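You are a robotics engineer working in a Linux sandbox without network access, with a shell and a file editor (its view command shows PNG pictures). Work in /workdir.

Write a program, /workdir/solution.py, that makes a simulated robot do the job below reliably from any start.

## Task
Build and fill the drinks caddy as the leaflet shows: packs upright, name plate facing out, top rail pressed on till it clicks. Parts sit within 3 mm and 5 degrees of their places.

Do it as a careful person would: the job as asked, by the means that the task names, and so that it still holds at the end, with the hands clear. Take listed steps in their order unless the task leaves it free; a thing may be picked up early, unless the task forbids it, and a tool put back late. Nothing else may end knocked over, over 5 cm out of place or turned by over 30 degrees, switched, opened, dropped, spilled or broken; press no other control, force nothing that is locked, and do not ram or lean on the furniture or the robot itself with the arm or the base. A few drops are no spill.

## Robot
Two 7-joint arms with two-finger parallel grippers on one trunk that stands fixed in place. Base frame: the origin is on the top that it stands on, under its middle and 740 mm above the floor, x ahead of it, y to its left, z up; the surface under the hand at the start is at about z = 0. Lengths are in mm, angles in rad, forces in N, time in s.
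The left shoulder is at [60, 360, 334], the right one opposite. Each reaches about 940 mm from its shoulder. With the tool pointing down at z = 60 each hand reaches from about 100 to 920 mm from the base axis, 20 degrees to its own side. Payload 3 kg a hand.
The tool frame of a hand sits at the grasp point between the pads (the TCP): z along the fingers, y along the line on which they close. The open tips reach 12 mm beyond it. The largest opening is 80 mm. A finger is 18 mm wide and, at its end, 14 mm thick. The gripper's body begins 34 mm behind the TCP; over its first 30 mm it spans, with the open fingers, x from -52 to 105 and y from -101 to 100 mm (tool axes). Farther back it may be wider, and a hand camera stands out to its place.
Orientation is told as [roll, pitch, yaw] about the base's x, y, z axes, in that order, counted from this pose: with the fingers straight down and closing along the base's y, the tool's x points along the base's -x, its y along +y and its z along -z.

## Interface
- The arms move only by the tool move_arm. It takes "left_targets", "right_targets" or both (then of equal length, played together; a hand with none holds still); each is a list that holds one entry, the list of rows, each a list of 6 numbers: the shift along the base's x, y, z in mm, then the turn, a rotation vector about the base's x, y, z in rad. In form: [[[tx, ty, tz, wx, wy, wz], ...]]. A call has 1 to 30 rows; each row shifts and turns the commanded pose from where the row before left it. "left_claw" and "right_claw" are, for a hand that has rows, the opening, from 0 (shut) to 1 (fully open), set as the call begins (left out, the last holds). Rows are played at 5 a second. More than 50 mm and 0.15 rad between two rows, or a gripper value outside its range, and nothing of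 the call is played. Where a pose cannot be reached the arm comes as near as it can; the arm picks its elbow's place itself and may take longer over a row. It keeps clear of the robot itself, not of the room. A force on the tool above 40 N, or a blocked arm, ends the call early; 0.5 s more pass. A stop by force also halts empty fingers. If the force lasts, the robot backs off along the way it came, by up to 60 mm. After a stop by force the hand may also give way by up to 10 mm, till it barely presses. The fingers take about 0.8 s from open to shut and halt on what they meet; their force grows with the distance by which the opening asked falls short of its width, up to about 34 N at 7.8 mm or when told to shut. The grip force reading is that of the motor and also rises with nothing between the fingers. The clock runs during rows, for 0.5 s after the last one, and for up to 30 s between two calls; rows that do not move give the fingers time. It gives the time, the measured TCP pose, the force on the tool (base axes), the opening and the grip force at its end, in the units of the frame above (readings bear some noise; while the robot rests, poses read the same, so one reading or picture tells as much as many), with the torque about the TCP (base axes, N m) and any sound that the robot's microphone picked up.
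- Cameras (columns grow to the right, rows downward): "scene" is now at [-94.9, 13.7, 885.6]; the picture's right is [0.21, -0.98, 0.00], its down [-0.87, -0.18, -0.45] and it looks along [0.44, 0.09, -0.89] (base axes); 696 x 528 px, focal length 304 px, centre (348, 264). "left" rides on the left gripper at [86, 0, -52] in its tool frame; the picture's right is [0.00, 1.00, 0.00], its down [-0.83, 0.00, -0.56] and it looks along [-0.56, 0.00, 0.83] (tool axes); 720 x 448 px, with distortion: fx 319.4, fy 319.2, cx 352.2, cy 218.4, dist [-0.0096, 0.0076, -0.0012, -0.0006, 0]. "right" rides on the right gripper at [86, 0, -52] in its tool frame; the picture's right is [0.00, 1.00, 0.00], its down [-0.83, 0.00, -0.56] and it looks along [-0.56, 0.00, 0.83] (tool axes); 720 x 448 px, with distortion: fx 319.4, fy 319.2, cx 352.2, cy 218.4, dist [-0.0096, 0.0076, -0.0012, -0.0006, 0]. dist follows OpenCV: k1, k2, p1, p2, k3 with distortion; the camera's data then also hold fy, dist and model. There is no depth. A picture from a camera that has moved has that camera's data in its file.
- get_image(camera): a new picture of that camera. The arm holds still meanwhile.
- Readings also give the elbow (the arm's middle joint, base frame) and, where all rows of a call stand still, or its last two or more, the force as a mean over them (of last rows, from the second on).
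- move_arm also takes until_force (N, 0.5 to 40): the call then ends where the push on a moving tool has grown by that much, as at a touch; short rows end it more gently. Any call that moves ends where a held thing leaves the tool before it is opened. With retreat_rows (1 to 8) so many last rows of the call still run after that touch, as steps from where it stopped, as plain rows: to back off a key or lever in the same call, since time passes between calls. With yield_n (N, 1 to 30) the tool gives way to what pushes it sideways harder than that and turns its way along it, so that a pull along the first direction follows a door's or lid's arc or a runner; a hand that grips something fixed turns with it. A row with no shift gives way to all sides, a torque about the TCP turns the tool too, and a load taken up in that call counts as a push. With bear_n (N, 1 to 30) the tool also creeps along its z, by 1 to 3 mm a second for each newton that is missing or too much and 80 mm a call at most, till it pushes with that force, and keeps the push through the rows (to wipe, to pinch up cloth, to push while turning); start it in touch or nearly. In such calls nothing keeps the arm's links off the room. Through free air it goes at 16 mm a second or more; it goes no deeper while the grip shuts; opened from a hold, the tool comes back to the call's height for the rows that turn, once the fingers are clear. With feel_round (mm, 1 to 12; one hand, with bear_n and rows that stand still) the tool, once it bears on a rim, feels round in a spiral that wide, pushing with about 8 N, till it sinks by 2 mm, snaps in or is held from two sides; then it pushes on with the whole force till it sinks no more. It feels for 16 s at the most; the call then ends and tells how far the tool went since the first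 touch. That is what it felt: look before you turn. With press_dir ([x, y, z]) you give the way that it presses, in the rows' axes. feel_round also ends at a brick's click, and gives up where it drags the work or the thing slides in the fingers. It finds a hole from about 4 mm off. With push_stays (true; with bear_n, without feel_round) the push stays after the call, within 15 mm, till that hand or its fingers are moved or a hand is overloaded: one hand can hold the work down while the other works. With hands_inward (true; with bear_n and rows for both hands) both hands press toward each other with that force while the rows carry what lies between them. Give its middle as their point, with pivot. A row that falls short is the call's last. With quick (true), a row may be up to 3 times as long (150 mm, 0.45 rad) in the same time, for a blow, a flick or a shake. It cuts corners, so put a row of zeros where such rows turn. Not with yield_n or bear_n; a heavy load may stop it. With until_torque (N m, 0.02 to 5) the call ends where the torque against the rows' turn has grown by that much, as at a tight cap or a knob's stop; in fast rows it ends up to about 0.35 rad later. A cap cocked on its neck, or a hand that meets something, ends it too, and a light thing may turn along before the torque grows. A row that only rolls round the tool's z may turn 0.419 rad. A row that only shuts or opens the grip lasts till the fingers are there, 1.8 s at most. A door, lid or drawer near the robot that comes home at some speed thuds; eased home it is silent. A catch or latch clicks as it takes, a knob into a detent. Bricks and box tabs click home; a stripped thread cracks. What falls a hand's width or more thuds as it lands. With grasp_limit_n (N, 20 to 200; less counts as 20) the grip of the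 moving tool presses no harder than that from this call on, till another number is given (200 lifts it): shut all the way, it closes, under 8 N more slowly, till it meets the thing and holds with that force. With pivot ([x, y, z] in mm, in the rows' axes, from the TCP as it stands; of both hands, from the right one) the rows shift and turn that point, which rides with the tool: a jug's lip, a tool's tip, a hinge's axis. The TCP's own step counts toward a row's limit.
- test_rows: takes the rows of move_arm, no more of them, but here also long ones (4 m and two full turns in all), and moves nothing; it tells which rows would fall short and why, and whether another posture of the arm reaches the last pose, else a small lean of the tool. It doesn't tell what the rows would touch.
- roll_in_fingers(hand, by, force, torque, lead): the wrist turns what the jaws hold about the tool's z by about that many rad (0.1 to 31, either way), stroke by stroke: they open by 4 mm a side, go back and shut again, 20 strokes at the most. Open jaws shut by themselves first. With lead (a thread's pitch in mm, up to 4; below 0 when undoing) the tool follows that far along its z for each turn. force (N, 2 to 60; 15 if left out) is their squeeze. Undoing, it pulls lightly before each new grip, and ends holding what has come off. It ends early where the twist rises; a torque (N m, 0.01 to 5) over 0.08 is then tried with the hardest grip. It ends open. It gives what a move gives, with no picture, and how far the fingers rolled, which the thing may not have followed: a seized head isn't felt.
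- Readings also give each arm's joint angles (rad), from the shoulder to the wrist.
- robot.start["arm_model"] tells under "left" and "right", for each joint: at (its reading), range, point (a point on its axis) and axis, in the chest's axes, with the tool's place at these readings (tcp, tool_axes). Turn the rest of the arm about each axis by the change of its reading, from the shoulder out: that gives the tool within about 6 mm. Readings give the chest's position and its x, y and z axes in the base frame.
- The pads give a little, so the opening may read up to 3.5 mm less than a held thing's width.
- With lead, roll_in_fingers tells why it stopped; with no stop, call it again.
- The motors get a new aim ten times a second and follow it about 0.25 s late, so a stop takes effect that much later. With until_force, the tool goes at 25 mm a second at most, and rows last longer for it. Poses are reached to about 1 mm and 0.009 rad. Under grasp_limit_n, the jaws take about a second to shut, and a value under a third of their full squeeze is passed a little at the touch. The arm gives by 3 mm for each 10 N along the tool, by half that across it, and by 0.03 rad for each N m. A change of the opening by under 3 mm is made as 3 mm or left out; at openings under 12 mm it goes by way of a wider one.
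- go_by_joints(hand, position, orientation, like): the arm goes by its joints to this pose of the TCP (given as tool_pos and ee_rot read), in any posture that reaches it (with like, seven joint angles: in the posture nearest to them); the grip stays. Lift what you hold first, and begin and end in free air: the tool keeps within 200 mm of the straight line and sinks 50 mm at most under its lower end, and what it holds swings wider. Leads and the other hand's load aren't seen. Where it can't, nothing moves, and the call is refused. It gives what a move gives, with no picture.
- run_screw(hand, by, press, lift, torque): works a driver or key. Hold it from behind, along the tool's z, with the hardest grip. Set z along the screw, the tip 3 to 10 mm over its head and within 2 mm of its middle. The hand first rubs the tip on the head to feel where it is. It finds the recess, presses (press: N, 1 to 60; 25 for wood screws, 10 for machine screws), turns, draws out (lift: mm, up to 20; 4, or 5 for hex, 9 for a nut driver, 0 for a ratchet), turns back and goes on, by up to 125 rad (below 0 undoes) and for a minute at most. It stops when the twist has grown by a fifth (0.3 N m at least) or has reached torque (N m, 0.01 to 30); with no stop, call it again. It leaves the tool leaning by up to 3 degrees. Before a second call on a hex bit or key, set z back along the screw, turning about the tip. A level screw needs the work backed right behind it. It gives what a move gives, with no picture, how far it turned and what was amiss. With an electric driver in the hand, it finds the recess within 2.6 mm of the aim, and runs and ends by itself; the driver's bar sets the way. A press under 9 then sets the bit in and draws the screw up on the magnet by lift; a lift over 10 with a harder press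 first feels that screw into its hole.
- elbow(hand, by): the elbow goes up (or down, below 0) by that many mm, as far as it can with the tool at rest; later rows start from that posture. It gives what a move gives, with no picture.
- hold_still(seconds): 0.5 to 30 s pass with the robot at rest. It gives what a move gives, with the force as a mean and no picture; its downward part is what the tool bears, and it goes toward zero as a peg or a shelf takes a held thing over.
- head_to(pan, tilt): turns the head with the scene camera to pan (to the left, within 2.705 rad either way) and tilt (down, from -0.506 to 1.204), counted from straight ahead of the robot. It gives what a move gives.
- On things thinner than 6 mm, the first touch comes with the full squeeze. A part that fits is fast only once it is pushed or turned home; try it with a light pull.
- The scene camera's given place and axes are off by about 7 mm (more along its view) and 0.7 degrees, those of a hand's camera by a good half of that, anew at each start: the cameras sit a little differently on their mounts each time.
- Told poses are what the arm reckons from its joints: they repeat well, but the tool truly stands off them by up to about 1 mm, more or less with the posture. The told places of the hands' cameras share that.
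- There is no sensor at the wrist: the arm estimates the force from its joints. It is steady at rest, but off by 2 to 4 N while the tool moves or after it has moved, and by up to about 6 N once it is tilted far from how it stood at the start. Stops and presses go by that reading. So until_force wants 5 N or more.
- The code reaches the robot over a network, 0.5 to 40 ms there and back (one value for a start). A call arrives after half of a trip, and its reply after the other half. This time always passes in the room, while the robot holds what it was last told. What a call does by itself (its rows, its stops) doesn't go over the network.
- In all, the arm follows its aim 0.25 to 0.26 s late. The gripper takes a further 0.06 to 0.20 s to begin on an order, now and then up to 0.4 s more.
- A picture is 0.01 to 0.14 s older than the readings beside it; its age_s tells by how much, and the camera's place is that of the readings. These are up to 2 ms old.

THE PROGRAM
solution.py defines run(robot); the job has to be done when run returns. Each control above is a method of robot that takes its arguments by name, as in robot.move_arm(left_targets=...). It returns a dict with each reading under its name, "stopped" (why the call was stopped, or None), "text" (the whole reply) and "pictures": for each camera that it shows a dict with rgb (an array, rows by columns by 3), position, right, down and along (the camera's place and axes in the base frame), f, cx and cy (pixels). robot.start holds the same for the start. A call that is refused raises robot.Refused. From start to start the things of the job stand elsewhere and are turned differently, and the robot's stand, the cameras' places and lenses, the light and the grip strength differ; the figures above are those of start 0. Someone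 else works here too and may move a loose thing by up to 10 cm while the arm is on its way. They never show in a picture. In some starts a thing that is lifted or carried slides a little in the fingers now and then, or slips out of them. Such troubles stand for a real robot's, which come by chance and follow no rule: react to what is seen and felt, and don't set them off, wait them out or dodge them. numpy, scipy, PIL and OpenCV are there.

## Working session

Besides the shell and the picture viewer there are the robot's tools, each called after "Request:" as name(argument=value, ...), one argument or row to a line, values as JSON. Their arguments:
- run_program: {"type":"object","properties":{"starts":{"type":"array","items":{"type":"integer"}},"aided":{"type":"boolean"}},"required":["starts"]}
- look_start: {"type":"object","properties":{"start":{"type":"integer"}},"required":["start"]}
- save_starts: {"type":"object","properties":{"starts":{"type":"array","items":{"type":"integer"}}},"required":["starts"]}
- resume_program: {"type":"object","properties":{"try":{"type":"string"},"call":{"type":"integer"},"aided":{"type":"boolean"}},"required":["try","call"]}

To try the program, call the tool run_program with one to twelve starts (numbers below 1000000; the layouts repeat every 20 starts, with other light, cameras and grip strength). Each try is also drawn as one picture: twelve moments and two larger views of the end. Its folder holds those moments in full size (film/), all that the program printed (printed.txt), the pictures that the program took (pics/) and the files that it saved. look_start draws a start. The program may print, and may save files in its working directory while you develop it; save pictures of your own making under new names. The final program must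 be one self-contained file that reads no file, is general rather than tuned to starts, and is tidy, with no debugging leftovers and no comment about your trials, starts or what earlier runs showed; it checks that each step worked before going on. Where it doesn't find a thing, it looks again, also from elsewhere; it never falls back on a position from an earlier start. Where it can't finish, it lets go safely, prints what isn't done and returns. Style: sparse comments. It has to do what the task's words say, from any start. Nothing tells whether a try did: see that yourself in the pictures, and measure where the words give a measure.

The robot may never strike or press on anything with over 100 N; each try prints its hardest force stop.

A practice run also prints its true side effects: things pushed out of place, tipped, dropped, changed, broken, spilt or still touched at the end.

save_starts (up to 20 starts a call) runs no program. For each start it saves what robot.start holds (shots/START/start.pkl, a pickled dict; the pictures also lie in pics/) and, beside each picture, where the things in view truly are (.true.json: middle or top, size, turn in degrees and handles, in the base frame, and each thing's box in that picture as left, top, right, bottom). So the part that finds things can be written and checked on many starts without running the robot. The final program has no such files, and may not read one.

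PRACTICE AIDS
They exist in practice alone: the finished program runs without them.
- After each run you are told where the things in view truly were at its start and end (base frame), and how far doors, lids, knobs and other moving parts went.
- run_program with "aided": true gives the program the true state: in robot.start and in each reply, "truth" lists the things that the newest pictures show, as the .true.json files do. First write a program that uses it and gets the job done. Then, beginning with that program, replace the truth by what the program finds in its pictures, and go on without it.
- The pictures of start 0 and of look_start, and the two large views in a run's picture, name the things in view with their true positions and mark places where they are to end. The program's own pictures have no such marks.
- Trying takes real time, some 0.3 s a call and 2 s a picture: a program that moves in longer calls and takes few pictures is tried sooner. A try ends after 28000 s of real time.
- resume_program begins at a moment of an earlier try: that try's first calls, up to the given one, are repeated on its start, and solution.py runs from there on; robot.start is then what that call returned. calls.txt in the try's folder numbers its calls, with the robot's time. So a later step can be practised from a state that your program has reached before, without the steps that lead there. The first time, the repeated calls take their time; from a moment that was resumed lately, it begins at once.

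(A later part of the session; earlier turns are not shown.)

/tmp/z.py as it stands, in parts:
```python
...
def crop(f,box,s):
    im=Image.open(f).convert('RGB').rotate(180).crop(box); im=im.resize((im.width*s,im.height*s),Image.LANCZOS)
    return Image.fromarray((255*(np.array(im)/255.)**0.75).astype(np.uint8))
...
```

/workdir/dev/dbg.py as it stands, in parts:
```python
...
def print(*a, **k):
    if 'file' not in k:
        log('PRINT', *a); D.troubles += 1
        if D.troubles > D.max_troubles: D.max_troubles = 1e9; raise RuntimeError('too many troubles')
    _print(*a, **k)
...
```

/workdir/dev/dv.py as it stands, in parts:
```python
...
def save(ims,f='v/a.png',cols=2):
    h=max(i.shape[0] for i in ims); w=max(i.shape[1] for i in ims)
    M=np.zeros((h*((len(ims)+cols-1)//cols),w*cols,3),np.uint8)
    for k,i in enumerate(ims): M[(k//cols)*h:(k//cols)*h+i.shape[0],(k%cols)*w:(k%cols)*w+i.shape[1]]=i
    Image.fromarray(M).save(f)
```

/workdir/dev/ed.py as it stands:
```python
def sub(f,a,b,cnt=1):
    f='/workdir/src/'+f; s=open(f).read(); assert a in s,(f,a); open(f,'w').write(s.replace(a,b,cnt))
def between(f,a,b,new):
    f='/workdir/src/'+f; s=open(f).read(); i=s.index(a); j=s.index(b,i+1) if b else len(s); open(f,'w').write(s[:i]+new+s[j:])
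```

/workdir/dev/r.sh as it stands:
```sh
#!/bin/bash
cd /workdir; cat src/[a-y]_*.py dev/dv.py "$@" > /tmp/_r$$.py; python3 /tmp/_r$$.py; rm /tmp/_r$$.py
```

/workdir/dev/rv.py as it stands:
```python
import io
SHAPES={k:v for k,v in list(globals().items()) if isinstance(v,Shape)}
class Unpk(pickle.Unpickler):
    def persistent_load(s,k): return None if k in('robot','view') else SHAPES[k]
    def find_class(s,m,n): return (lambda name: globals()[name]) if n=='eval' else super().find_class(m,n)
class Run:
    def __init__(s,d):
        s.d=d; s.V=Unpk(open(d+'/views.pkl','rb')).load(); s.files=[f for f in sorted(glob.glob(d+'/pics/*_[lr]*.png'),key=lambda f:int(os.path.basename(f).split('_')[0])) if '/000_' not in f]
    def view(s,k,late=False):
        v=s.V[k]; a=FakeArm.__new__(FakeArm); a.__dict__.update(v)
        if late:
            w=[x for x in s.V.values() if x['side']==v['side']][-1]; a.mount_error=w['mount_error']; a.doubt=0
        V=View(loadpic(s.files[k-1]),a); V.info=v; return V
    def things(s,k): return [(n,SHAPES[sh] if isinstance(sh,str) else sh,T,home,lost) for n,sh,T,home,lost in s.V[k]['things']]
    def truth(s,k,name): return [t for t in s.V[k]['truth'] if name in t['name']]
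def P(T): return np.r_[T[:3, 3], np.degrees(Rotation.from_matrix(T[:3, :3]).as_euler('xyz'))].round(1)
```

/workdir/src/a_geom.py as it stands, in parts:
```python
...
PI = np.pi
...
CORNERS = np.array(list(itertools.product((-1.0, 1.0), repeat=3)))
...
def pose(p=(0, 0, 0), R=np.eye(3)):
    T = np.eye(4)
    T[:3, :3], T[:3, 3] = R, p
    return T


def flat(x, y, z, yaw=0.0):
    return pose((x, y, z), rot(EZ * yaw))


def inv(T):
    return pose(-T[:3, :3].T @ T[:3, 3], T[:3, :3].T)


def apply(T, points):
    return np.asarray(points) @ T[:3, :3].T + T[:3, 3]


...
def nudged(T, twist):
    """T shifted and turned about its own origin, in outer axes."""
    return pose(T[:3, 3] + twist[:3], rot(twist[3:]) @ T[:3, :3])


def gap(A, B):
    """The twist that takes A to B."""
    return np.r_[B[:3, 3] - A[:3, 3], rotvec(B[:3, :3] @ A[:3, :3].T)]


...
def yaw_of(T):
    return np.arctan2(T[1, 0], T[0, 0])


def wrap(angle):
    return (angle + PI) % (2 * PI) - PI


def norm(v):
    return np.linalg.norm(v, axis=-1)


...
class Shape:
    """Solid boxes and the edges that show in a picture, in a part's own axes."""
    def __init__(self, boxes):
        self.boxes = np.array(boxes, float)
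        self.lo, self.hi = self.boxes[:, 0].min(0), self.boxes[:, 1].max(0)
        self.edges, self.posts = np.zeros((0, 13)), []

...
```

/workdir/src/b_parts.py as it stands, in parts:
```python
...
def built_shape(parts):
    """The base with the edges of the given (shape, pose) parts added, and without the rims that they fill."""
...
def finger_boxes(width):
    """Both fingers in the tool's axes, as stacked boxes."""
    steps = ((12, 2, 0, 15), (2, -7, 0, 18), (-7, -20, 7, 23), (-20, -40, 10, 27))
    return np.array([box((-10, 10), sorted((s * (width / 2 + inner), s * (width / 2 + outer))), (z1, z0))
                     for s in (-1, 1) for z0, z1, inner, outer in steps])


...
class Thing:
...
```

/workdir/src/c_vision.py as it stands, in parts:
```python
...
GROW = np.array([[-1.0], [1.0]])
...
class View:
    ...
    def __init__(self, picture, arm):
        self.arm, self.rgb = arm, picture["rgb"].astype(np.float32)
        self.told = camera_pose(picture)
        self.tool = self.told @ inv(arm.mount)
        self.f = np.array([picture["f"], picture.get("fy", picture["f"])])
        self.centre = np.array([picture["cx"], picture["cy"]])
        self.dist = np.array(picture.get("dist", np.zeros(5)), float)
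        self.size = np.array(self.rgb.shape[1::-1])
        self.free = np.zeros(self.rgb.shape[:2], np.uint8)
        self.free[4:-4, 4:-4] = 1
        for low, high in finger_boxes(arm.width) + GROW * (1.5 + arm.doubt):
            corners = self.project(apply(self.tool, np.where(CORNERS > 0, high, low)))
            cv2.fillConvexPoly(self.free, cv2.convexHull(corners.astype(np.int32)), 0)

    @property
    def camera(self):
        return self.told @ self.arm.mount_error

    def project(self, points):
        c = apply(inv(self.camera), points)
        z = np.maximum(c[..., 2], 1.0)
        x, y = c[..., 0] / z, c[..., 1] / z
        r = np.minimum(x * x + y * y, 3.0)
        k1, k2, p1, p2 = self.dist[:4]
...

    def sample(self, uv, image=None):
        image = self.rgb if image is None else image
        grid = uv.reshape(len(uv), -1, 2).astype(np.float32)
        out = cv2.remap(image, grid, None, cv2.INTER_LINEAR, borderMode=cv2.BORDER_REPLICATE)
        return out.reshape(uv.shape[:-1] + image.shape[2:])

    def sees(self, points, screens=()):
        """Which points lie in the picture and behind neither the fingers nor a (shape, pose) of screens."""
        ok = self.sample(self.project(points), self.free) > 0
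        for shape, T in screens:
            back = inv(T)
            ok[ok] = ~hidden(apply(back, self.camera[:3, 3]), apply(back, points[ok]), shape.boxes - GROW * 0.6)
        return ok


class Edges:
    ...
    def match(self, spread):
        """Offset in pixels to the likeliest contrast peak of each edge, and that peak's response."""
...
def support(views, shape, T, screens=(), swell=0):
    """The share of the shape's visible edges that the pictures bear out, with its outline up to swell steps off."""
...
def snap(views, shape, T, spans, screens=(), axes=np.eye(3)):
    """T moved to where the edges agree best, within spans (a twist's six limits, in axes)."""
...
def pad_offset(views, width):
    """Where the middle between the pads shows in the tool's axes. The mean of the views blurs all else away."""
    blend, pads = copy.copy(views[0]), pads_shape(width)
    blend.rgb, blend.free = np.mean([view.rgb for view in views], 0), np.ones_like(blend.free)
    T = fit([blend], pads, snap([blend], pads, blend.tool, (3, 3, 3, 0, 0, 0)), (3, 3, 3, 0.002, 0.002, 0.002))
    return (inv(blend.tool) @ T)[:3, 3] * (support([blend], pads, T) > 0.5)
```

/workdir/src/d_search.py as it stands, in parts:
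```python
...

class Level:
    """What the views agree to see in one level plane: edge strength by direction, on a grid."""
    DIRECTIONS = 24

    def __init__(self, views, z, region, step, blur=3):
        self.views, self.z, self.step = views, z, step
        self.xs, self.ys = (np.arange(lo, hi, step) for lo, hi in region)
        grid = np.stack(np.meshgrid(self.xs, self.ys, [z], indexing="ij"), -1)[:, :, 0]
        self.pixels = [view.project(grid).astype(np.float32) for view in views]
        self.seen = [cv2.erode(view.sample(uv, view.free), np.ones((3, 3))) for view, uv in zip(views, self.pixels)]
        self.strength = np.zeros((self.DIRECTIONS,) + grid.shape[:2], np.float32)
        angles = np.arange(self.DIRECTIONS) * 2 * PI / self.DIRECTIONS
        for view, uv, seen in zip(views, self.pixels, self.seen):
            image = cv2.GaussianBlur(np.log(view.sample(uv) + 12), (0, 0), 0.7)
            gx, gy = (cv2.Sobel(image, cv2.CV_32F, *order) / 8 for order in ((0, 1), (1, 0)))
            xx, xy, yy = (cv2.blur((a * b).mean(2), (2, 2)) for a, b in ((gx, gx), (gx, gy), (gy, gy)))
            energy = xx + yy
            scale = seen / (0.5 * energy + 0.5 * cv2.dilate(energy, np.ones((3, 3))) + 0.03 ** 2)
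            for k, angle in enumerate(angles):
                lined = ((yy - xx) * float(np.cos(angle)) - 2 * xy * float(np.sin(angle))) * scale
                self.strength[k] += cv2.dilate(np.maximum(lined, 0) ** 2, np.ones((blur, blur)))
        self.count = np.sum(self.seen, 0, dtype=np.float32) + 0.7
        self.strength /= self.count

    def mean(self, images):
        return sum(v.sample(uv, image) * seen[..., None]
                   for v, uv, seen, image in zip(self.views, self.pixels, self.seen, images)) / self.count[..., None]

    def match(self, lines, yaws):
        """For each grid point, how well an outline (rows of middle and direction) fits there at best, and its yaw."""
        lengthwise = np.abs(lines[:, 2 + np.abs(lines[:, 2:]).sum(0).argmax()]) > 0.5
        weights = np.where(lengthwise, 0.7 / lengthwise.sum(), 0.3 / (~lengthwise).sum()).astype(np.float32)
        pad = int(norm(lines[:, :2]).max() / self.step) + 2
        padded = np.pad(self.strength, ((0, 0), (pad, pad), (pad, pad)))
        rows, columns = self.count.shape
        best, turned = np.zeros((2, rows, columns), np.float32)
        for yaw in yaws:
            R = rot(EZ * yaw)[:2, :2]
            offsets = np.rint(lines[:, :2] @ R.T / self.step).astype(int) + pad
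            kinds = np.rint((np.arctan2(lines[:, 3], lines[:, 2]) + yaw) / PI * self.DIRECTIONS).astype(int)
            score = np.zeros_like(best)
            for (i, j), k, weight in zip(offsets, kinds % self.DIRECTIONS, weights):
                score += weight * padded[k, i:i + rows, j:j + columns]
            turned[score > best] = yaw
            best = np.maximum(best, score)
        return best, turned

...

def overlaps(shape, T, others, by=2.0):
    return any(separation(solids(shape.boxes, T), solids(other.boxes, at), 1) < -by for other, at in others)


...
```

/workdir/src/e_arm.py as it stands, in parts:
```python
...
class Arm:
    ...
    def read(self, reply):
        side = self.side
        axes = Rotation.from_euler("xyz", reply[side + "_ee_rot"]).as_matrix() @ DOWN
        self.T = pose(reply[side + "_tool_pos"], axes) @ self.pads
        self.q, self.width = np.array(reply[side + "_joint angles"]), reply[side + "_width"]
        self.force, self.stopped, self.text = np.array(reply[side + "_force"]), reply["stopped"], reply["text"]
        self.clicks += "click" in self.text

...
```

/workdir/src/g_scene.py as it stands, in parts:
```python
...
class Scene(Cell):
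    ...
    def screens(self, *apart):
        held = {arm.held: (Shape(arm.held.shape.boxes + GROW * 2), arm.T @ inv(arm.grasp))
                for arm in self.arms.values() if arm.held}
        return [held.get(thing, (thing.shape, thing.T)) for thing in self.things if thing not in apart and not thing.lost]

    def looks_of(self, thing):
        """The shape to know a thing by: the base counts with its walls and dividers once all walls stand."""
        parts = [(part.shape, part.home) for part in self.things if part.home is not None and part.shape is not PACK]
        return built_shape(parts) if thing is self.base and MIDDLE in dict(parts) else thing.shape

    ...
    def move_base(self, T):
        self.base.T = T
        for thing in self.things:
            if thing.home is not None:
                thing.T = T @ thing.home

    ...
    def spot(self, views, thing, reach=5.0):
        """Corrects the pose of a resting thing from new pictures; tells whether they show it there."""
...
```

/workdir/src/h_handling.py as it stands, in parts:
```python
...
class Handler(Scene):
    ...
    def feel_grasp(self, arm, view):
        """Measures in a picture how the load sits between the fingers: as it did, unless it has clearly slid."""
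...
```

Request:
resume_program(
  try="012_start24",
  call=91,
  aided=true,
)

```text
start 24: the program ran to its end; ended at 205 s after 17 calls; force stops 0; side effects: caddy plate is still touched; picture: runs/014_start24/film.png
truly, at the start (base frame, mm): caddy base middle [329.0, 180.0, 9.0], turned 130.0 degrees; long side middle [238.0, 485.0, 37.0], turned -90.0 degrees; long side middle [303.0, 485.0, 37.0], turned -90.0 degrees; thick middle wall middle [373.0, 485.0, 44.0], turned -90.0 degrees; dark divider middle [226.0, -55.0, 33.0], turned 0.0 degrees; dark divider middle [226.0, -195.0, 33.0], turned 0.0 degrees; dark divider middle [272.0, -55.0, 33.0], turned 0.0 degrees; dark divider middle [272.0, -195.0, 33.0], turned 0.0 degrees; dark divider middle [318.0, -55.0, 33.0], turned 0.0 degrees; name plate middle [318.0, -195.0, 27.0], turned -90.0 degrees; orange drink pack middle [461.0, -77.0, 51.0], turned 174.0 degrees; cocoa drink pack middle [365.0, -158.0, 51.0], turned 149.0 degrees; lemon drink pack middle [437.0, -237.0, 51.0], turned -135.0 degrees; mint drink pack middle [380.0, -17.0, 51.0], turned -90.0 degrees; berry drink pack middle [380.0, -233.0, 51.0], turned -90.0 degrees; coffee drink pack middle [427.0, -146.0, 51.0], turned 2.0 degrees
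truly, at the end (base frame, mm): caddy base middle [329.0, 180.0, 9.0], turned 130.0 degrees; long side middle [238.0, 485.0, 37.0], turned -90.0 degrees; long side middle [303.0, 485.0, 37.0], turned -90.0 degrees; thick middle wall middle [373.0, 485.0, 44.0], turned -90.0 degrees; dark divider middle [227.0, -55.0, 33.0], turned 0.0 degrees; dark divider middle [227.0, -195.0, 33.0], turned 0.0 degrees; dark divider middle [273.0, -55.0, 33.0], turned 0.0 degrees; dark divider middle [273.0, -195.0, 33.0], turned 0.0 degrees; dark divider middle [319.0, -55.0, 33.0], turned 0.0 degrees; name plate middle [387.0, 209.0, 105.0], turned 130.0 degrees; orange drink pack middle [462.0, -77.0, 51.0], turned 174.0 degrees; cocoa drink pack middle [561.0, -259.0, 41.0], turned -180.0 degrees; lemon drink pack middle [438.0, -237.0, 51.0], turned -135.0 degrees; mint drink pack middle [381.0, 53.0, 41.0], turned -48.0 degrees; berry drink pack middle [381.0, -233.0, 51.0], turned -90.0 degrees; chai drink pack middle [381.0, -89.0, 51.0], turned -93.0 degrees
start [('name ', [320.0, -195.0, 66.0], -90.0, 0), ('mint ', [381.0, -17.0, 51.0], -90.0, 0)]
(0, [319.6, -173.4, 146.9], 3.5, None) [('name ', [319.0, -177.0, 104.0], -91.0, 63), ('mint ', [381.0, -17.0, 51.0], -90.0, 0)]
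(3, [349.5, -119.5, 156.1], 3.1, None) [('name ', [351.0, -121.0, 113.0], -106.0, 66), ('mint ', [381.0, -17.0, 51.0], -90.0, 0)]
(6, [372.1, -61.3, 162.1], 3.1, None) [('name ', [374.0, -62.0, 119.0], -127.0, 69), ('mint ', [381.0, -17.0, 51.0], -90.0, 0)]
(9, [388.2, -1.6, 164.4], 3.1, None) [('name ', [391.0, -1.0, 122.0], -152.0, 71), ('mint ', [381.0, 53.0, 41.0], -48.0, 90)]
(12, [397.9, 60.9, 162.9], 3.1, None) [('name ', [401.0, 62.0, 120.0], 179.0, 71), ('mint ', [381.0, 53.0, 41.0], -48.0, 90)]
(15, [399.2, 123.4, 157.9], 3.1, None) [('name ', [401.0, 125.0, 115.0], 153.0, 68), ('mint ', [381.0, 53.0, 41.0], -48.0, 90)]
(18, [392.9, 185.7, 151.1], 3.1, None) [('name ', [392.0, 188.0, 108.0], 135.0, 64), ('mint ', [381.0, 53.0, 41.0], -48.0, 90)]
(21, [388.7, 206.5, 148.0], 3.1, None) [('name ', [387.0, 209.0, 105.0], 130.0, 63), ('mint ', [381.0, 53.0, 41.0], -48.0, 90)]
```

```bash
cd /workdir && cat > dev/evb.py <<'EOF'
import re
np.set_printoptions(precision=1,suppress=True,linewidth=200)
def cases():
    for d in sorted(glob.glob('runs/01[12]_start*')+glob.glob('runs/0[12][5-9]_start*')):
        if not os.path.exists(d+'/views.pkl'): continue
        R=Run(d)
        ks=sorted({int(m) for m in re.findall(r'spot base pic (\d+)',open(d+'/log.txt').read())})
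        for k in ks:
            if k not in R.V: continue
            t=R.truth(k,'caddy base')
            if not t: continue
            s=Scene.__new__(Scene); s.things=[]
            for n,sh,T,home,lost in R.things(k):
                th=Thing(n,sh,T); th.home,th.lost=home,lost; s.things.append(th)
            s.base=s.things[0]; v=R.view(k); a=v.arm; a.T=v.tool
            if a.held:
                c=[x for x in s.things if x.name==a.held and x.home is None]
                a.held=c[0] if len(c)==1 else min(c,key=lambda x:norm(x.T[:3,3]-R.view(max(i for i in range(k) if i in R.V and not R.V[i]['held'])).tool[:3,3]))
                if k+1 in R.V and R.V[k+1]['held']: a.grasp=R.V[k+1]['grasp']
            s.arms={'a':a}
            yaw=np.radians(t[0]['yaw']); yaw=yaw if abs(wrap(yaw-yaw_of(s.base.T)))<1.5 else yaw+PI
            yield d,k,s,v,flat(*t[0]['centre'][:2],0,yaw)
def evaluate(f,verbose=True):
    rng=np.random.default_rng(0); bad=0; n=0; errs=[]
    for d,k,s,v,T in CASES:
        out=[]
        for i in range(3):
            s.move_base(nudged(T,np.r_[rng.uniform(-2.5,2.5,2)+.5,0,0,0,rng.uniform(-.01,.01)]))
            ok=f(s,v); e=gap(np.eye(4),inv(T)@s.base.T); e[3:]*=57.3
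            out.append((ok,e[[0,1,5]],support([v],s.looks_of(s.base),s.base.T,s.screens(s.base),1)))
        sp=np.ptp([o[1] for o in out],axis=0); w=max(out,key=lambda o:norm(o[1][:2])+10*(not o[0]))
        isbad=not w[0] or norm(w[1][:2])>2.2 or abs(w[1][2])>0.8
        bad+=isbad; n+=1; errs.append(sp)
        if isbad and verbose: print(d[5:],k,v.arm.side,v.arm.held and v.arm.held.name,'z%.0f'%v.tool[2,3],sum(t.home is not None for t in s.things),[(o[0],o[1].round(1).tolist(),round(float(o[2]),2)) for o in out])
    print('bad',bad,'of',n,'median spread',np.median(errs,0).round(2).tolist())
CASES=list(cases())
EOF
cat > /tmp/t.py <<'EOF'
evaluate(lambda s,v:s.spot([v],s.base))
def looks(self,thing):
    parts = [(part.shape, part.home) for part in self.things if part.home is not None and part.shape is not PACK]
    return built_shape(parts) if thing is self.base else thing.shape
Scene.looks_of=looks
evaluate(lambda s,v:s.spot([v],s.base))
EOF
time dev/r.sh dev/rv.py dev/evb.py /tmp/t.py
```

```text
011_start24 31 right name plate z54 0 [(True, [-0.5, -1.5, -0.4], 0.82), (True, [-3.3, -1.3, -0.4], 0.77), (True, [1.8, -1.4, -0.3], 0.75)]
011_start24 36 left None z97 1 [(True, [2.1, -0.2, 0.0], 0.79), (True, [2.4, -0.1, 0.0], 0.8), (True, [2.7, -0.1, 0.0], 0.8)]
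011_start24 59 left middle wall z72 3 [(True, [-2.3, -1.4, 0.2], 0.58), (True, [-0.0, -0.4, 0.3], 0.57), (True, [0.2, -0.5, 0.3], 0.56)]
011_start24 60 left None z92 3 [(False, [-2.1, -1.3, -0.4], 0.46), (False, [0.3, -2.0, -0.4], 0.33), (False, [2.0, -1.6, 0.1], 0.33)]
011_start31 28 right name plate z51 0 [(True, [0.4, -0.1, -0.2], 0.72), (True, [-2.5, 0.0, -0.3], 0.76), (True, [0.4, -0.2, -0.2], 0.77)]
011_start31 30 right name plate z51 0 [(True, [-1.1, 0.0, -0.0], 0.75), (True, [-1.1, 0.1, -0.0], 0.71), (True, [-3.9, 0.2, -0.2], 0.78)]
011_start34 46 right name plate z54 0 [(True, [-2.3, -1.3, -0.3], 0.77), (True, [0.7, -1.4, -0.2], 0.77), (True, [0.6, -1.4, -0.1], 0.73)]
012_start24 36 right name plate z147 0 [(True, [0.4, -1.1, -0.4], 0.75), (True, [0.4, -1.1, -0.4], 0.75), (True, [-3.0, -1.1, -0.4], 0.74)]
012_start30 28 right name plate z53 0 [(True, [-0.6, 0.1, 0.2], 0.88), (True, [0.8, 0.0, 0.1], 0.88), (True, [-2.4, 0.0, 0.2], 0.89)]
012_start30 35 left long side z190 2 [(True, [-2.5, -0.3, 0.4], 0.8), (True, [-0.9, -0.3, 0.4], 0.86), (True, [-0.9, -0.2, 0.4], 0.86)]
012_start30 39 left middle wall z184 3 [(True, [1.1, -0.8, -0.5], 0.83), (True, [1.2, -0.9, -0.5], 0.84), (True, [-7.6, -0.8, -0.5], 0.73)]
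012_start31 36 left long side z76 2 [(True, [-2.6, -0.1, 0.1], 0.75), (True, [0.9, -0.1, 0.1], 0.76), (True, [-0.3, -0.0, 0.1], 0.75)]
012_start31 39 left middle wall z183 3 [(True, [-0.8, 3.2, 0.9], 0.52), (True, [-1.0, 3.2, 0.8], 0.51), (True, [-1.3, 3.3, 0.8], 0.5)]
012_start31 40 left middle wall z70 3 [(False, [0.7, -1.9, -0.1], 0.06), (False, [1.3, 3.0, 0.3], 0.04), (False, [1.3, 0.5, -0.2], 0.27)]
012_start31 41 left middle wall z184 3 [(True, [-0.9, -0.3, 0.3], 0.57), (True, [-0.9, -0.3, 0.3], 0.57), (False, [1.5, 2.9, -0.5], 0.42)]
012_start31 42 left middle wall z71 3 [(False, [-1.1, -2.0, -0.3], 0.05), (False, [-2.1, 0.7, -0.2], 0.23), (False, [-1.5, -0.9, -0.0], 0.24)]
012_start31 43 left middle wall z184 3 [(True, [-1.2, 0.1, 0.2], 0.59), (True, [-2.0, 2.9, 1.1], 0.53), (True, [-1.3, 0.1, 0.2], 0.59)]
012_start31 48 left middle wall z183 3 [(True, [-0.8, 3.4, 0.6], 0.52), (True, [-0.6, 4.9, -0.3], 0.36), (True, [-1.0, 3.4, 0.7], 0.51)]
012_start31 49 left middle wall z71 3 [(True, [-2.2, -1.2, -0.0], 0.34), (True, [-1.9, -1.0, -0.1], 0.36), (True, [-2.3, -1.0, -0.1], 0.36)]
012_start31 50 left middle wall z182 3 [(True, [-0.5, 4.4, 0.1], 0.48), (True, [-0.9, -0.0, 0.2], 0.58), (False, [1.1, 2.4, 0.0], 0.37)]
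012_start31 51 left middle wall z70 3 [(False, [-1.9, -0.2, -0.0], 0.29), (True, [-1.0, -0.9, -0.1], 0.27), (False, [-2.9, -0.2, -0.1], 0.29)]
012_start31 52 left middle wall z184 3 [(True, [-1.0, -0.0, 0.3], 0.58), (True, [-1.3, 3.0, 1.1], 0.59), (True, [-1.0, 3.3, 0.8], 0.58)]
012_start31 53 left middle wall z71 3 [(False, [-2.1, -1.6, -0.3], 0.13), (False, [-1.8, -1.0, 0.3], 0.29), (True, [1.1, -0.8, -0.0], 0.38)]
bad 23 of 84 median spread [0.22, 0.12, 0.04]
011_start24 31 right name plate z54 0 [(True, [-0.5, -1.5, -0.4], 0.82), (True, [-3.3, -1.3, -0.4], 0.77), (True, [1.8, -1.4, -0.3], 0.75)]
011_start31 28 right name plate z51 0 [(True, [0.4, -0.1, -0.2], 0.72), (True, [-2.5, 0.0, -0.3], 0.76), (True, [0.4, -0.2, -0.2], 0.77)]
011_start31 30 right name plate z51 0 [(True, [-1.1, 0.0, -0.0], 0.75), (True, [-1.1, 0.1, -0.0], 0.71), (True, [-3.9, 0.2, -0.2], 0.78)]
011_start34 46 right name plate z54 0 [(True, [-2.3, -1.3, -0.3], 0.77), (True, [0.7, -1.4, -0.2], 0.77), (True, [0.6, -1.4, -0.1], 0.73)]
012_start24 36 right name plate z147 0 [(True, [0.4, -1.1, -0.4], 0.75), (True, [0.4, -1.1, -0.4], 0.75), (True, [-3.0, -1.1, -0.4], 0.74)]
012_start30 28 right name plate z53 0 [(True, [-0.6, 0.1, 0.2], 0.88), (True, [0.8, 0.0, 0.1], 0.88), (True, [-2.4, 0.0, 0.2], 0.89)]
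012_start30 32 left long side z78 1 [(True, [-0.7, -1.2, 0.3], 0.8), (True, [-1.5, -1.3, 0.2], 0.84), (True, [-1.8, -1.4, 0.2], 0.85)]
012_start31 40 left middle wall z70 3 [(True, [-1.3, -0.2, -0.1], 0.52), (False, [1.3, 3.0, 0.3], 0.11), (False, [1.3, 0.5, -0.2], 0.17)]
012_start31 42 left middle wall z71 3 [(True, [-1.4, -0.2, -0.0], 0.51), (False, [-2.1, 0.7, -0.2], 0.24), (True, [-1.4, -0.2, -0.0], 0.52)]
012_start31 49 left middle wall z71 3 [(True, [-1.4, -0.3, -0.0], 0.5), (True, [-1.3, -0.1, 0.1], 0.48), (False, [-2.3, 2.5, -0.4], 0.14)]
012_start31 51 left middle wall z70 3 [(True, [-1.8, -0.1, 0.0], 0.55), (False, [-1.0, 1.6, 0.5], 0.13), (True, [-1.8, -0.1, 0.0], 0.55)]
bad 11 of 84 median spread [0.16, 0.12, 0.03]
real	0m25.059s
user	0m46.698s
sys	0m0.876s
```

```bash
cd /workdir && cat dev/om.py; ls runs/012_start30/o049* runs/012_start30/o05*; python3 - <<'EOF'
from PIL import Image
fs=['o049_spot_divider','o050_grasp_divider','o052_grasp_divider','o046_grasp_divider']
M=Image.new('RGB',(4*400,672))
for i,f in enumerate(fs): M.paste(Image.open(f'runs/012_start30/{f}.jpg').crop((350,0,750,672)),(400*i,0))
M.save('v/m.png')
EOF
```

```text
import sys,glob
from PIL import Image, ImageDraw
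import argparse
a=argparse.ArgumentParser(); a.add_argument('dir'); a.add_argument('ids',nargs='*'); a.add_argument('-c',type=int,default=2); a.add_argument('-s',type=float,default=1); a.add_argument('-b',default=None)
a=a.parse_args(); ims=[]
for i in a.ids:
    for f in sorted(glob.glob(f'{a.dir}/o{int(i):03d}_*.jpg')):
        im=Image.open(f)
        if a.b: im=im.crop(eval(a.b))
        im=im.resize((int(im.width*a.s),int(im.height*a.s)),Image.LANCZOS); ImageDraw.Draw(im).text((3,3),f.split('/')[-1],fill=(255,255,0)); ims.append(im)
w,h=ims[0].size; M=Image.new('RGB',(w*a.c,h*((len(ims)+a.c-1)//a.c)))
for i,im in enumerate(ims): M.paste(im,((i%a.c)*w,(i//a.c)*h))
M.save('v/m.png')
runs/012_start30/o049_spot_divider.jpg
runs/012_start30/o050_grasp_divider.jpg
runs/012_start30/o050_spot_base.jpg
runs/012_start30/o051_grasp_divider.jpg
runs/012_start30/o051_spot_base.jpg
runs/012_start30/o052_grasp_divider.jpg
runs/012_start30/o052_spot_base.jpg
runs/012_start30/o053_grasp_divider.jpg
runs/012_start30/o053_spot_base.jpg
runs/012_start30/o054_grasp_divider.jpg
runs/012_start30/o054_spot_base.jpg
```

View /workdir/v/m.png

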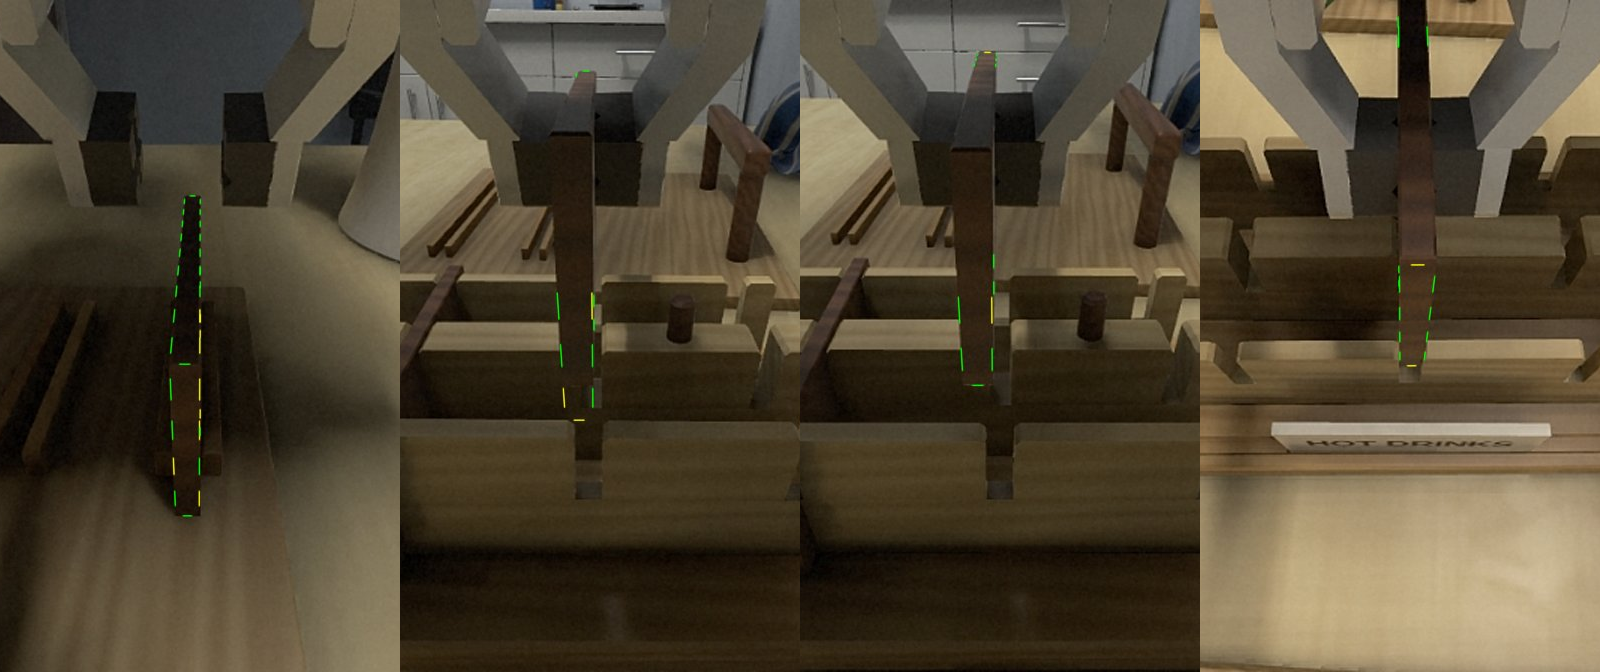

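```bash
cd /workdir && cat > /tmp/e.py <<'EOF'
from ed import *
between('c_vision.py','        self.size = np.array(self.rgb.shape[1::-1])','    @property\n    def camera','''        self.size = np.array(self.rgb.shape[1::-1])
        self.fingers = [(Shape(finger_boxes(arm.width) + GROW * (0.5 + arm.doubt)), self.tool)]

''')
between('c_vision.py','    def sample(self, uv','        for shape, T in screens:','''    def sample(self, uv):
        grid = uv.reshape(len(uv), -1, 2).astype(np.float32)
        return cv2.remap(self.rgb, grid, None, cv2.INTER_LINEAR, borderMode=cv2.BORDER_REPLICATE).reshape(uv.shape[:-1] + (3,))

    def frames(self, uv):
        return ((uv > 4) & (uv < self.size - 5)).all(-1)

    def open_at(self, uv):
        """Which pixels show something else than the fingers."""
        free = np.ones(self.rgb.shape[:2], np.uint8)
        for low, high in self.fingers[0][0].boxes + GROW:
            corners = self.project(apply(self.tool, np.where(CORNERS > 0, high, low)))
            cv2.fillConvexPoly(free, cv2.convexHull(corners.astype(np.int32)), 0)
        column, row = np.moveaxis(np.clip(uv, 0, self.size - 1).astype(int), -1, 0)
        return free[row, column] * self.frames(uv)

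    def sees(self, points, screens=()):
        """Which points lie in the picture and behind neither the fingers nor a (shape, pose) of screens."""
        ok = self.frames(self.project(points))
''')
sub('c_vision.py','        for shape, T in screens:\n            back','        for shape, T in [*self.fingers, *screens]:\n            back')
sub('c_vision.py','blend.rgb, blend.free = np.mean([view.rgb for view in views], 0), np.ones_like(blend.free)','blend.rgb, blend.fingers = np.mean([view.rgb for view in views], 0), []')
sub('d_search.py','cv2.erode(view.sample(uv, view.free), np.ones((3, 3)))','cv2.erode(view.open_at(uv), np.ones((3, 3)))')
between('d_search.py','    def mean(self, images):','    def match(self, lines','')
sub('g_scene.py','''        """The shape to know a thing by: the base counts with its walls and dividers once all walls stand."""''','''        """The shape to know a thing by: the base counts with what has been built on it."""''')
sub('g_scene.py','if thing is self.base and MIDDLE in dict(parts) else','if thing is self.base else')
EOF
PYTHONPATH=dev python3 /tmp/e.py
cat > dev/evg.py <<'EOF'
import re
np.set_printoptions(precision=1,suppress=True,linewidth=200)
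NAMES={'name plate':'name','long side':'long','middle wall':'thick','divider':'dark','top rail':'rail'}
def gcases():
    for d in sorted(glob.glob('runs/01[12]_start*')+glob.glob('runs/0[12][5-9]_start*')):
        if not os.path.exists(d+'/views.pkl'): continue
        R=Run(d); first=None
        for k in sorted(R.V):
            v=R.V[k]
            if not v['held']: first=None; continue
            if first is None: first=v['grasp']
            sh=[t[1] for t in R.things(k) if t[0]==v['held']][0]
            V=R.view(k); V.arm.held=Thing(v['held'],sh,None); V.arm.grasp=first
            tr=R.truth(k,NAMES.get(v['held'],v['held']))
            if tr: yield d,k,V,first,min(tr,key=lambda t:norm(t['centre']-V.tool[:3,3]))
def gevaluate(f,limit=2.2):
    errs=[]; t0=time.time()
    for d,k,V,g,t in GCASES:
        V.arm.grasp=g; ok=f(V.arm,V); T=V.tool@inv(V.arm.grasp); sh=V.arm.held.shape
        e=(apply(T,(sh.lo+sh.hi)/2)-t['centre']); tilt=np.degrees(np.arccos(min(1,T[2,2]))); errs.append(np.r_[e@V.tool[:3,:3],tilt-t['tilt']])
        if not ok or norm(e)>limit or abs(tilt-t['tilt'])>1.8: print(d[5:],k,V.arm.side,V.arm.held.name,ok,'err',e,'tilt %.1f vs %d'%(tilt,t['tilt']),'sup %.2f'%support([V],sh,T,swell=2))
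    print(len(errs),'rms',np.sqrt(np.median(np.square(errs),0)).round(2).tolist(),'%.1fs each'%((time.time()-t0)/len(errs)))
GCASES=list(gcases())
EOF
cat > /tmp/t.py <<'EOF'
gevaluate(lambda a,v:Handler.feel_grasp(None,a,v))
EOF
time dev/r.sh dev/rv.py dev/evg.py /tmp/t.py
```

```text
011_start24 62 left divider True err [-1.8 -1.4 -0.5] tilt 0.2 vs 0 sup 0.58
011_start31 27 right name plate True err [-0.4 -4.2  0. ] tilt 0.2 vs 0 sup 0.64
011_start31 28 right name plate True err [-0.3 -3.2  0.1] tilt 1.3 vs 1 sup 0.65
011_start31 29 right name plate True err [-1.1 -4.6  0. ] tilt 1.2 vs 1 sup 0.62
011_start31 30 right name plate True err [-0.8 -3.7  0.4] tilt 1.1 vs 1 sup 0.69
011_start31 31 right name plate True err [-1.  -4.5  0. ] tilt 1.5 vs 1 sup 0.65
011_start31 32 right name plate True err [-0.8 -4.3 -0.2] tilt 1.4 vs 1 sup 0.73
011_start31 33 right name plate True err [-0.3 -3.8  0.2] tilt 1.5 vs 1 sup 0.65
011_start31 34 right name plate True err [-0.3 -4.  -0.2] tilt 1.3 vs 1 sup 0.65
011_start31 35 right name plate True err [-0.9 -3.3  0.4] tilt 1.4 vs 1 sup 0.66
012_start24 33 right cocoa True err [ 2.   0.7 -1.8] tilt 0.7 vs 0 sup 0.87
012_start24 36 right name plate True err [-10.8  15.3  30.6] tilt 5.8 vs 62 sup 0.57
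012_start24 37 right name plate True err [-10.3  13.5  38.6] tilt 0.3 vs 69 sup 0.56
012_start24 38 right name plate False err [-15.4  18.8  29.5] tilt 6.3 vs 68 sup 0.37
012_start24 39 right name plate True err [-15.5  19.6  30. ] tilt 6.8 vs 69 sup 0.41
012_start24 40 right name plate True err [-15.8  18.9  29.7] tilt 6.1 vs 68 sup 0.42
012_start30 50 right divider True err [-1.9  3.9  0.3] tilt 0.3 vs 0 sup 0.60
012_start30 51 right divider True err [-1.2 -2.3  0.6] tilt 2.1 vs 2 sup 0.83
012_start31 24 right berry True err [ 0.9 -2.3 -0.4] tilt 0.9 vs 0 sup 0.92
012_start31 48 left middle wall True err [0.1 0.6 2.5] tilt 0.2 vs 1 sup 0.63
012_start31 50 left middle wall True err [-0.   0.7  2.9] tilt 0.5 vs 1 sup 0.69
012_start31 51 left middle wall True err [-0.3  1.4  2.5] tilt 0.2 vs 1 sup 0.70
012_start31 52 left middle wall True err [-0.3  0.3  3.6] tilt 0.4 vs 2 sup 0.65
012_start31 53 left middle wall True err [-0.5  0.6  3.4] tilt 0.6 vs 1 sup 0.69
87 rms [0.71, 0.45, 0.69, 0.34] 0.0s each
real	0m4.568s
user	0m6.994s
sys	0m0.290s
```

```bash
cd /workdir && cat > /tmp/e.py <<'EOF'
from ed import *
between('d_search.py','class Level:','    def __init__(self, views, z','''DIRECTIONS = 24


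def ridges(rgb):
    """For each direction, counted from down the rows, how clearly an edge runs that way at each pixel."""
    image = cv2.GaussianBlur(np.log(rgb + 12), (0, 0), 0.7)
    gx, gy = (cv2.Sobel(image, cv2.CV_32F, *order) / 8 for order in ((0, 1), (1, 0)))
    xx, xy, yy = (cv2.blur((a * b).mean(2), (2, 2)) for a, b in ((gx, gx), (gx, gy), (gy, gy)))
    scale = 1 / (0.5 * (xx + yy) + 0.5 * cv2.dilate(xx + yy, np.ones((3, 3))) + 0.03 ** 2)
    return [np.maximum(((yy - xx) * float(np.cos(angle)) - 2 * xy * float(np.sin(angle))) * scale, 0) ** 2
            for angle in np.arange(DIRECTIONS) * 2 * PI / DIRECTIONS]


class Level:
    """What the views agree to see in one level plane: edge strength by direction, on a grid."""

''')
between('d_search.py','        self.views, self.z, self.step = views, z, step','    def match(self, lines','''        self.z, self.step = z, step
        self.xs, self.ys = (np.arange(lo, hi, step) for lo, hi in region)
        grid = np.stack(np.meshgrid(self.xs, self.ys, [z], indexing="ij"), -1)[:, :, 0]
        self.strength, count = np.zeros((DIRECTIONS,) + grid.shape[:2], np.float32), np.float32(0.7)
        for view in views:
            uv = view.project(grid)
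            seen = cv2.erode(view.open_at(uv), np.ones((3, 3)))
            self.strength += [cv2.dilate(ridge * seen, np.ones((blur, blur))) for ridge in ridges(view.sample(uv))]
            count = count + seen
        self.strength /= count

''')
sub('d_search.py','rows, columns = self.count.shape','rows, columns = self.strength.shape[1:]')
sub('d_search.py','self.DIRECTIONS','DIRECTIONS',5)
sub('d_search.py','def overlaps(','''def likeness(view, strength, edges, poses):
    """For each pose, the summed strength along the edges that face the camera, and their number."""
    R, ray = poses[:, :3, :3].transpose(0, 2, 1), poses[:, None, :3, 3] - view.camera[:3, 3]
    a, b = (edges[:, k:k + 3] @ R + poses[:, None, :3, 3] for k in (0, 3))
    eye = -ray @ poses[:, :3, :3]
    facing = np.minimum(*(((edges[:, :3] - eye) * edges[:, k:k + 3]).sum(2) for k in (6, 9))) < 0
    a, b = view.project(a), view.project(b)
    kind = np.rint(np.arctan2(*np.moveaxis(b - a, -1, 0)) / PI * DIRECTIONS).astype(int) % DIRECTIONS
    column, row = np.moveaxis(np.clip((a + b) / 2, 0, view.size - 1).astype(int), -1, 0)
    value = strength[kind, row, column] * (facing & view.frames((a + b) / 2))
    return np.array([value.sum(1), (value != 0).sum(1)])


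def hunt(views, shape, poses, sway, count, axes=np.eye(3)):
    """The poses that suit the edges best, found by letting the better of many poses stray, less in each round."""
    random, middle = np.random.default_rng(0), pose((shape.lo + shape.hi) / 2)
    found, turn = [np.array(ridges(view.rgb)) for view in views], np.kron(np.eye(2), axes)
    for slack in (6, 4, 3, 2, 1):
        edges, total = shape.edges[::len(shape.edges) // (40 + 240 // slack) + 1], 0
        for view, strength in zip(views, found):
            strength = np.array([cv2.blur(cv2.dilate(ridge, np.ones((slack + 1,) * 2)), (slack,) * 2) for ridge in strength])
            strength -= np.array([cv2.blur(ridge, (41, 41)) for ridge in strength]) + 0.05
            total += np.hstack([likeness(view, strength, edges, poses[k:k + 2000]) for k in range(0, len(poses), 2000)])
        poses = distinct(shape, poses[np.argsort(-total[0] / np.sqrt(total[1] + 10))[:3000]], 100 if slack > 1 else count)
        if slack > 1:
            twists = random.normal(size=(100, len(poses), 6)) * sway * slack / 6 @ turn.T
            twists[0] = 0
            poses = (twisted(poses @ middle, twists) @ inv(middle)).reshape(-1, 4, 4)
    return poses


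def distinct(shape, poses, count, apart=4.0):
    """The first poses that each put the shape's corners somewhere else."""
    corners = np.where(CORNERS > 0, shape.hi, shape.lo) @ poses[:, :3, :3].transpose(0, 2, 1) + poses[:, None, :3, 3]
    kept, left = [], np.ones(len(poses), bool)
    while left.any() and len(kept) < count:
        kept.append(left.argmax())
        left &= norm(corners - corners[kept[-1]]).max(1) > apart
    return poses[kept]


def overlaps(''')
sub('a_geom.py','def gap(A, B):','''def twisted(poses, twists):
    """As nudged, for many twists at once."""
    moved = np.broadcast_to(poses, twists.shape[:-1] + (4, 4)).copy()
    turns = Rotation.from_rotvec(twists[..., 3:].reshape(-1, 3)).as_matrix().reshape(twists.shape[:-1] + (3, 3))
    moved[..., :3, :3], moved[..., :3, 3] = turns @ moved[..., :3, :3], moved[..., :3, 3] + twists[..., :3]
    return moved


def gap(A, B):''')
EOF
PYTHONPATH=dev python3 /tmp/e.py
cat > /tmp/t.py <<'EOF'
def fg(arm,view,verbose=False):
    shape, axes = arm.held.shape, view.tool[:3, :3]
    start = view.tool @ inv(arm.grasp)
    def settle(T,prior,sig):
        return fit([view], shape, snap([view], shape, T, (1.5, 2, 0, 0, 0, 0), axes=axes), sig, prior=prior, axes=axes)
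    firm = settle(start,start,(1.5, 1.5, 0.7, 0.003, 0.008, 0.01))
    s0=support([view],shape,firm,swell=2)
    if s0<0.78:
        grasp=inv(firm)@view.tool
        tw=np.random.default_rng(0).normal(size=(20000,6))*(5,0,8,0,.6,0)*np.random.default_rng(1).random((20000,1))**.5+(0,0,4,0,0,0)
        poses=view.tool@twisted(np.eye(4),tw)@inv(grasp)
        c=hunt([view],shape,poses,(2,0,2,0,.04,0),12,axes)
        c=[fit([view],shape,T,(3,.5,3,.003,.05,.005),axes=axes,spreads=(2,2,1.3,1,1)) for T in c]
        sc=[support([view],shape,T,swell=2) for T in c]
        k=np.argmax(sc)
        if sc[k]>s0+0.1: print('   slid %.2f -> %.2f'%(s0,sc[k]),k,np.r_[gap(firm,c[k])[:3],gap(firm,c[k])[3:]*57.3]); firm=c[k]
    arm.grasp=inv(firm)@view.tool
    return True
gevaluate(fg)
EOF
time dev/r.sh dev/rv.py dev/evg.py /tmp/t.py
```

```text
   slid 0.74 -> 0.88 4 [ 11.3 -13.4 -19.4 -16.5 -13.9   0. ]
011_start24 34 left long side True err [  4.6  -5.4 -21.1] tilt 21.7 vs 0 sup 0.88
   slid 0.71 -> 0.82 9 [ 0.3 -0.2  4.9  0.5  0.8 -0. ]
011_start24 45 left long side True err [0.6 0.5 3.5] tilt 29.7 vs 28 sup 0.82
   slid 0.39 -> 0.73 1 [ 0.4 -0.2  3.5  0.3  0.2 -0. ]
   slid 0.43 -> 0.79 9 [ 0.4 -0.2  3.4  0.6  0.5 -0.1]
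   slid 0.60 -> 0.83 8 [ 2.1  1.8  2.   0.6 -0.7  0. ]
   slid 0.59 -> 0.80 0 [ 2.7  2.3  3.2  1.2 -1.5 -0. ]
011_start24 63 left divider True err [0.8 1.4 2.1] tilt 3.1 vs 1 sup 0.80
   slid 0.73 -> 0.89 0 [ 0.4 -0.2 -0.5 -0.1  0.4  0.1]
011_start31 24 right berry True err [ 1.2 -1.8 -0.9] tilt 0.9 vs 0 sup 0.89
   slid 0.65 -> 0.87 3 [ 0.5  4.1 -0.1  0.   0.   0. ]
   slid 0.72 -> 0.84 2 [ 0.5  3.9 -0.2  0.1 -0.  -0. ]
   slid 0.63 -> 0.75 11 [ -2.7 -26.4 -20.1 -69.8   7.6  -0.3]
011_start31 29 right name plate True err [ -2.1 -14.7 -30.9] tilt 69.0 vs 1 sup 0.75
   slid 0.72 -> 0.84 0 [ 0.1 -0.   1.  -0.3  0.1 -0. ]
011_start31 30 right name plate True err [-0.8 -3.8  1.8] tilt 0.9 vs 1 sup 0.84
   slid 0.64 -> 0.84 4 [ 0.5  3.9 -0.1 -0.1  0.   0. ]
   slid 0.74 -> 0.86 10 [ 0.6  4.7 -0.3 -0.   0.  -0. ]
   slid 0.66 -> 0.85 4 [ 0.5  4.2 -0.2 -0.1  0.   0. ]
   slid 0.66 -> 0.85 4 [ 0.6  4.7  0.  -0.  -0.   0. ]
011_start31 35 right name plate True err [-0.9 -3.3  0.6] tilt 1.6 vs 1 sup 0.66
   slid 0.70 -> 0.83 10 [ 0.7  6.3  2.   2.6 -0.2 -0. ]
011_start31 36 right name plate True err [-0.4  1.5  2.3] tilt 4.1 vs 1 sup 0.83
   slid 0.71 -> 0.85 9 [ 0.9  0.1 -2.3 -0.   1.3 -0. ]
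012_start24 33 right cocoa True err [ 2.4  0.6 -2.2] tilt 0.7 vs 0 sup 0.85
   slid 0.46 -> 0.87 6 [ 23.  -27.8 -28.9 -52.  -43.    0. ]
012_start24 36 right name plate True err [ 0.7  1.1 -7. ] tilt 67.4 vs 62 sup 0.87
   slid 0.43 -> 0.85 11 [ 28.9 -34.2 -22.3 -47.5 -40.3   0.1]
012_start24 37 right name plate True err [ 4.6 -4.1 -3.5] tilt 68.9 vs 69 sup 0.85
   slid 0.36 -> 0.55 0 [-8.2  9.2 17.2 28.3 24.7  0.1]
012_start24 38 right name plate True err [-18.   19.   44.4] tilt 31.1 vs 68 sup 0.55
   slid 0.41 -> 0.82 11 [ 26.4 -30.2 -25.  -50.  -43.8   0.1]
012_start24 39 right name plate True err [ 1.4  0.2 -7. ] tilt 73.3 vs 69 sup 0.82
   slid 0.42 -> 0.89 2 [ 25.4 -28.4 -19.  -46.2 -41.1  -0.4]
012_start30 50 right divider True err [-1.9  4.   0.2] tilt 0.3 vs 0 sup 0.60
   slid 0.63 -> 0.84 6 [ 0.3 -3.2  3.   3.2  0.2  0.1]
012_start30 51 right divider True err [-1.2 -2.8  0.8] tilt 2.1 vs 2 sup 0.84
   slid 0.52 -> 0.69 0 [ 0.5 -6.6  1.6  2.4  0.2  0.1]
012_start30 52 right divider True err [-1.4 -3.6  0.4] tilt 0.3 vs 1 sup 0.69
   slid 0.50 -> 0.75 2 [ 0.1 -0.5  1.9  3.4  0.3 -0.2]
012_start30 53 right divider True err [-2.2  1.1  1. ] tilt 0.4 vs 0 sup 0.75
   slid 0.52 -> 0.74 0 [ 0.6 -6.9  3.5  2.5  0.2 -0.1]
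012_start30 54 right divider True err [-1.2 -5.5  2.1] tilt 0.2 vs 0 sup 0.74
   slid 0.42 -> 0.58 5 [ 0.5 -0.1  6.7  0.1 -1.1 -0.1]
012_start31 24 right berry True err [-2.4 -3.1  6. ] tilt 1.3 vs 0 sup 0.58
012_start31 48 left middle wall True err [0.1 0.6 2.4] tilt 0.2 vs 1 sup 0.63
012_start31 50 left middle wall True err [-0.   0.7  2.9] tilt 0.5 vs 1 sup 0.69
012_start31 51 left middle wall True err [-0.3  1.5  2.4] tilt 0.2 vs 1 sup 0.71
012_start31 52 left middle wall True err [-0.3  0.3  3.6] tilt 0.4 vs 2 sup 0.65
012_start31 53 left middle wall True err [-0.5  0.6  3.1] tilt 0.7 vs 1 sup 0.70
87 rms [0.68, 0.44, 0.68, 0.41] 1.6s each
real	2m21.868s
user	2m16.167s
sys	0m5.845s
```

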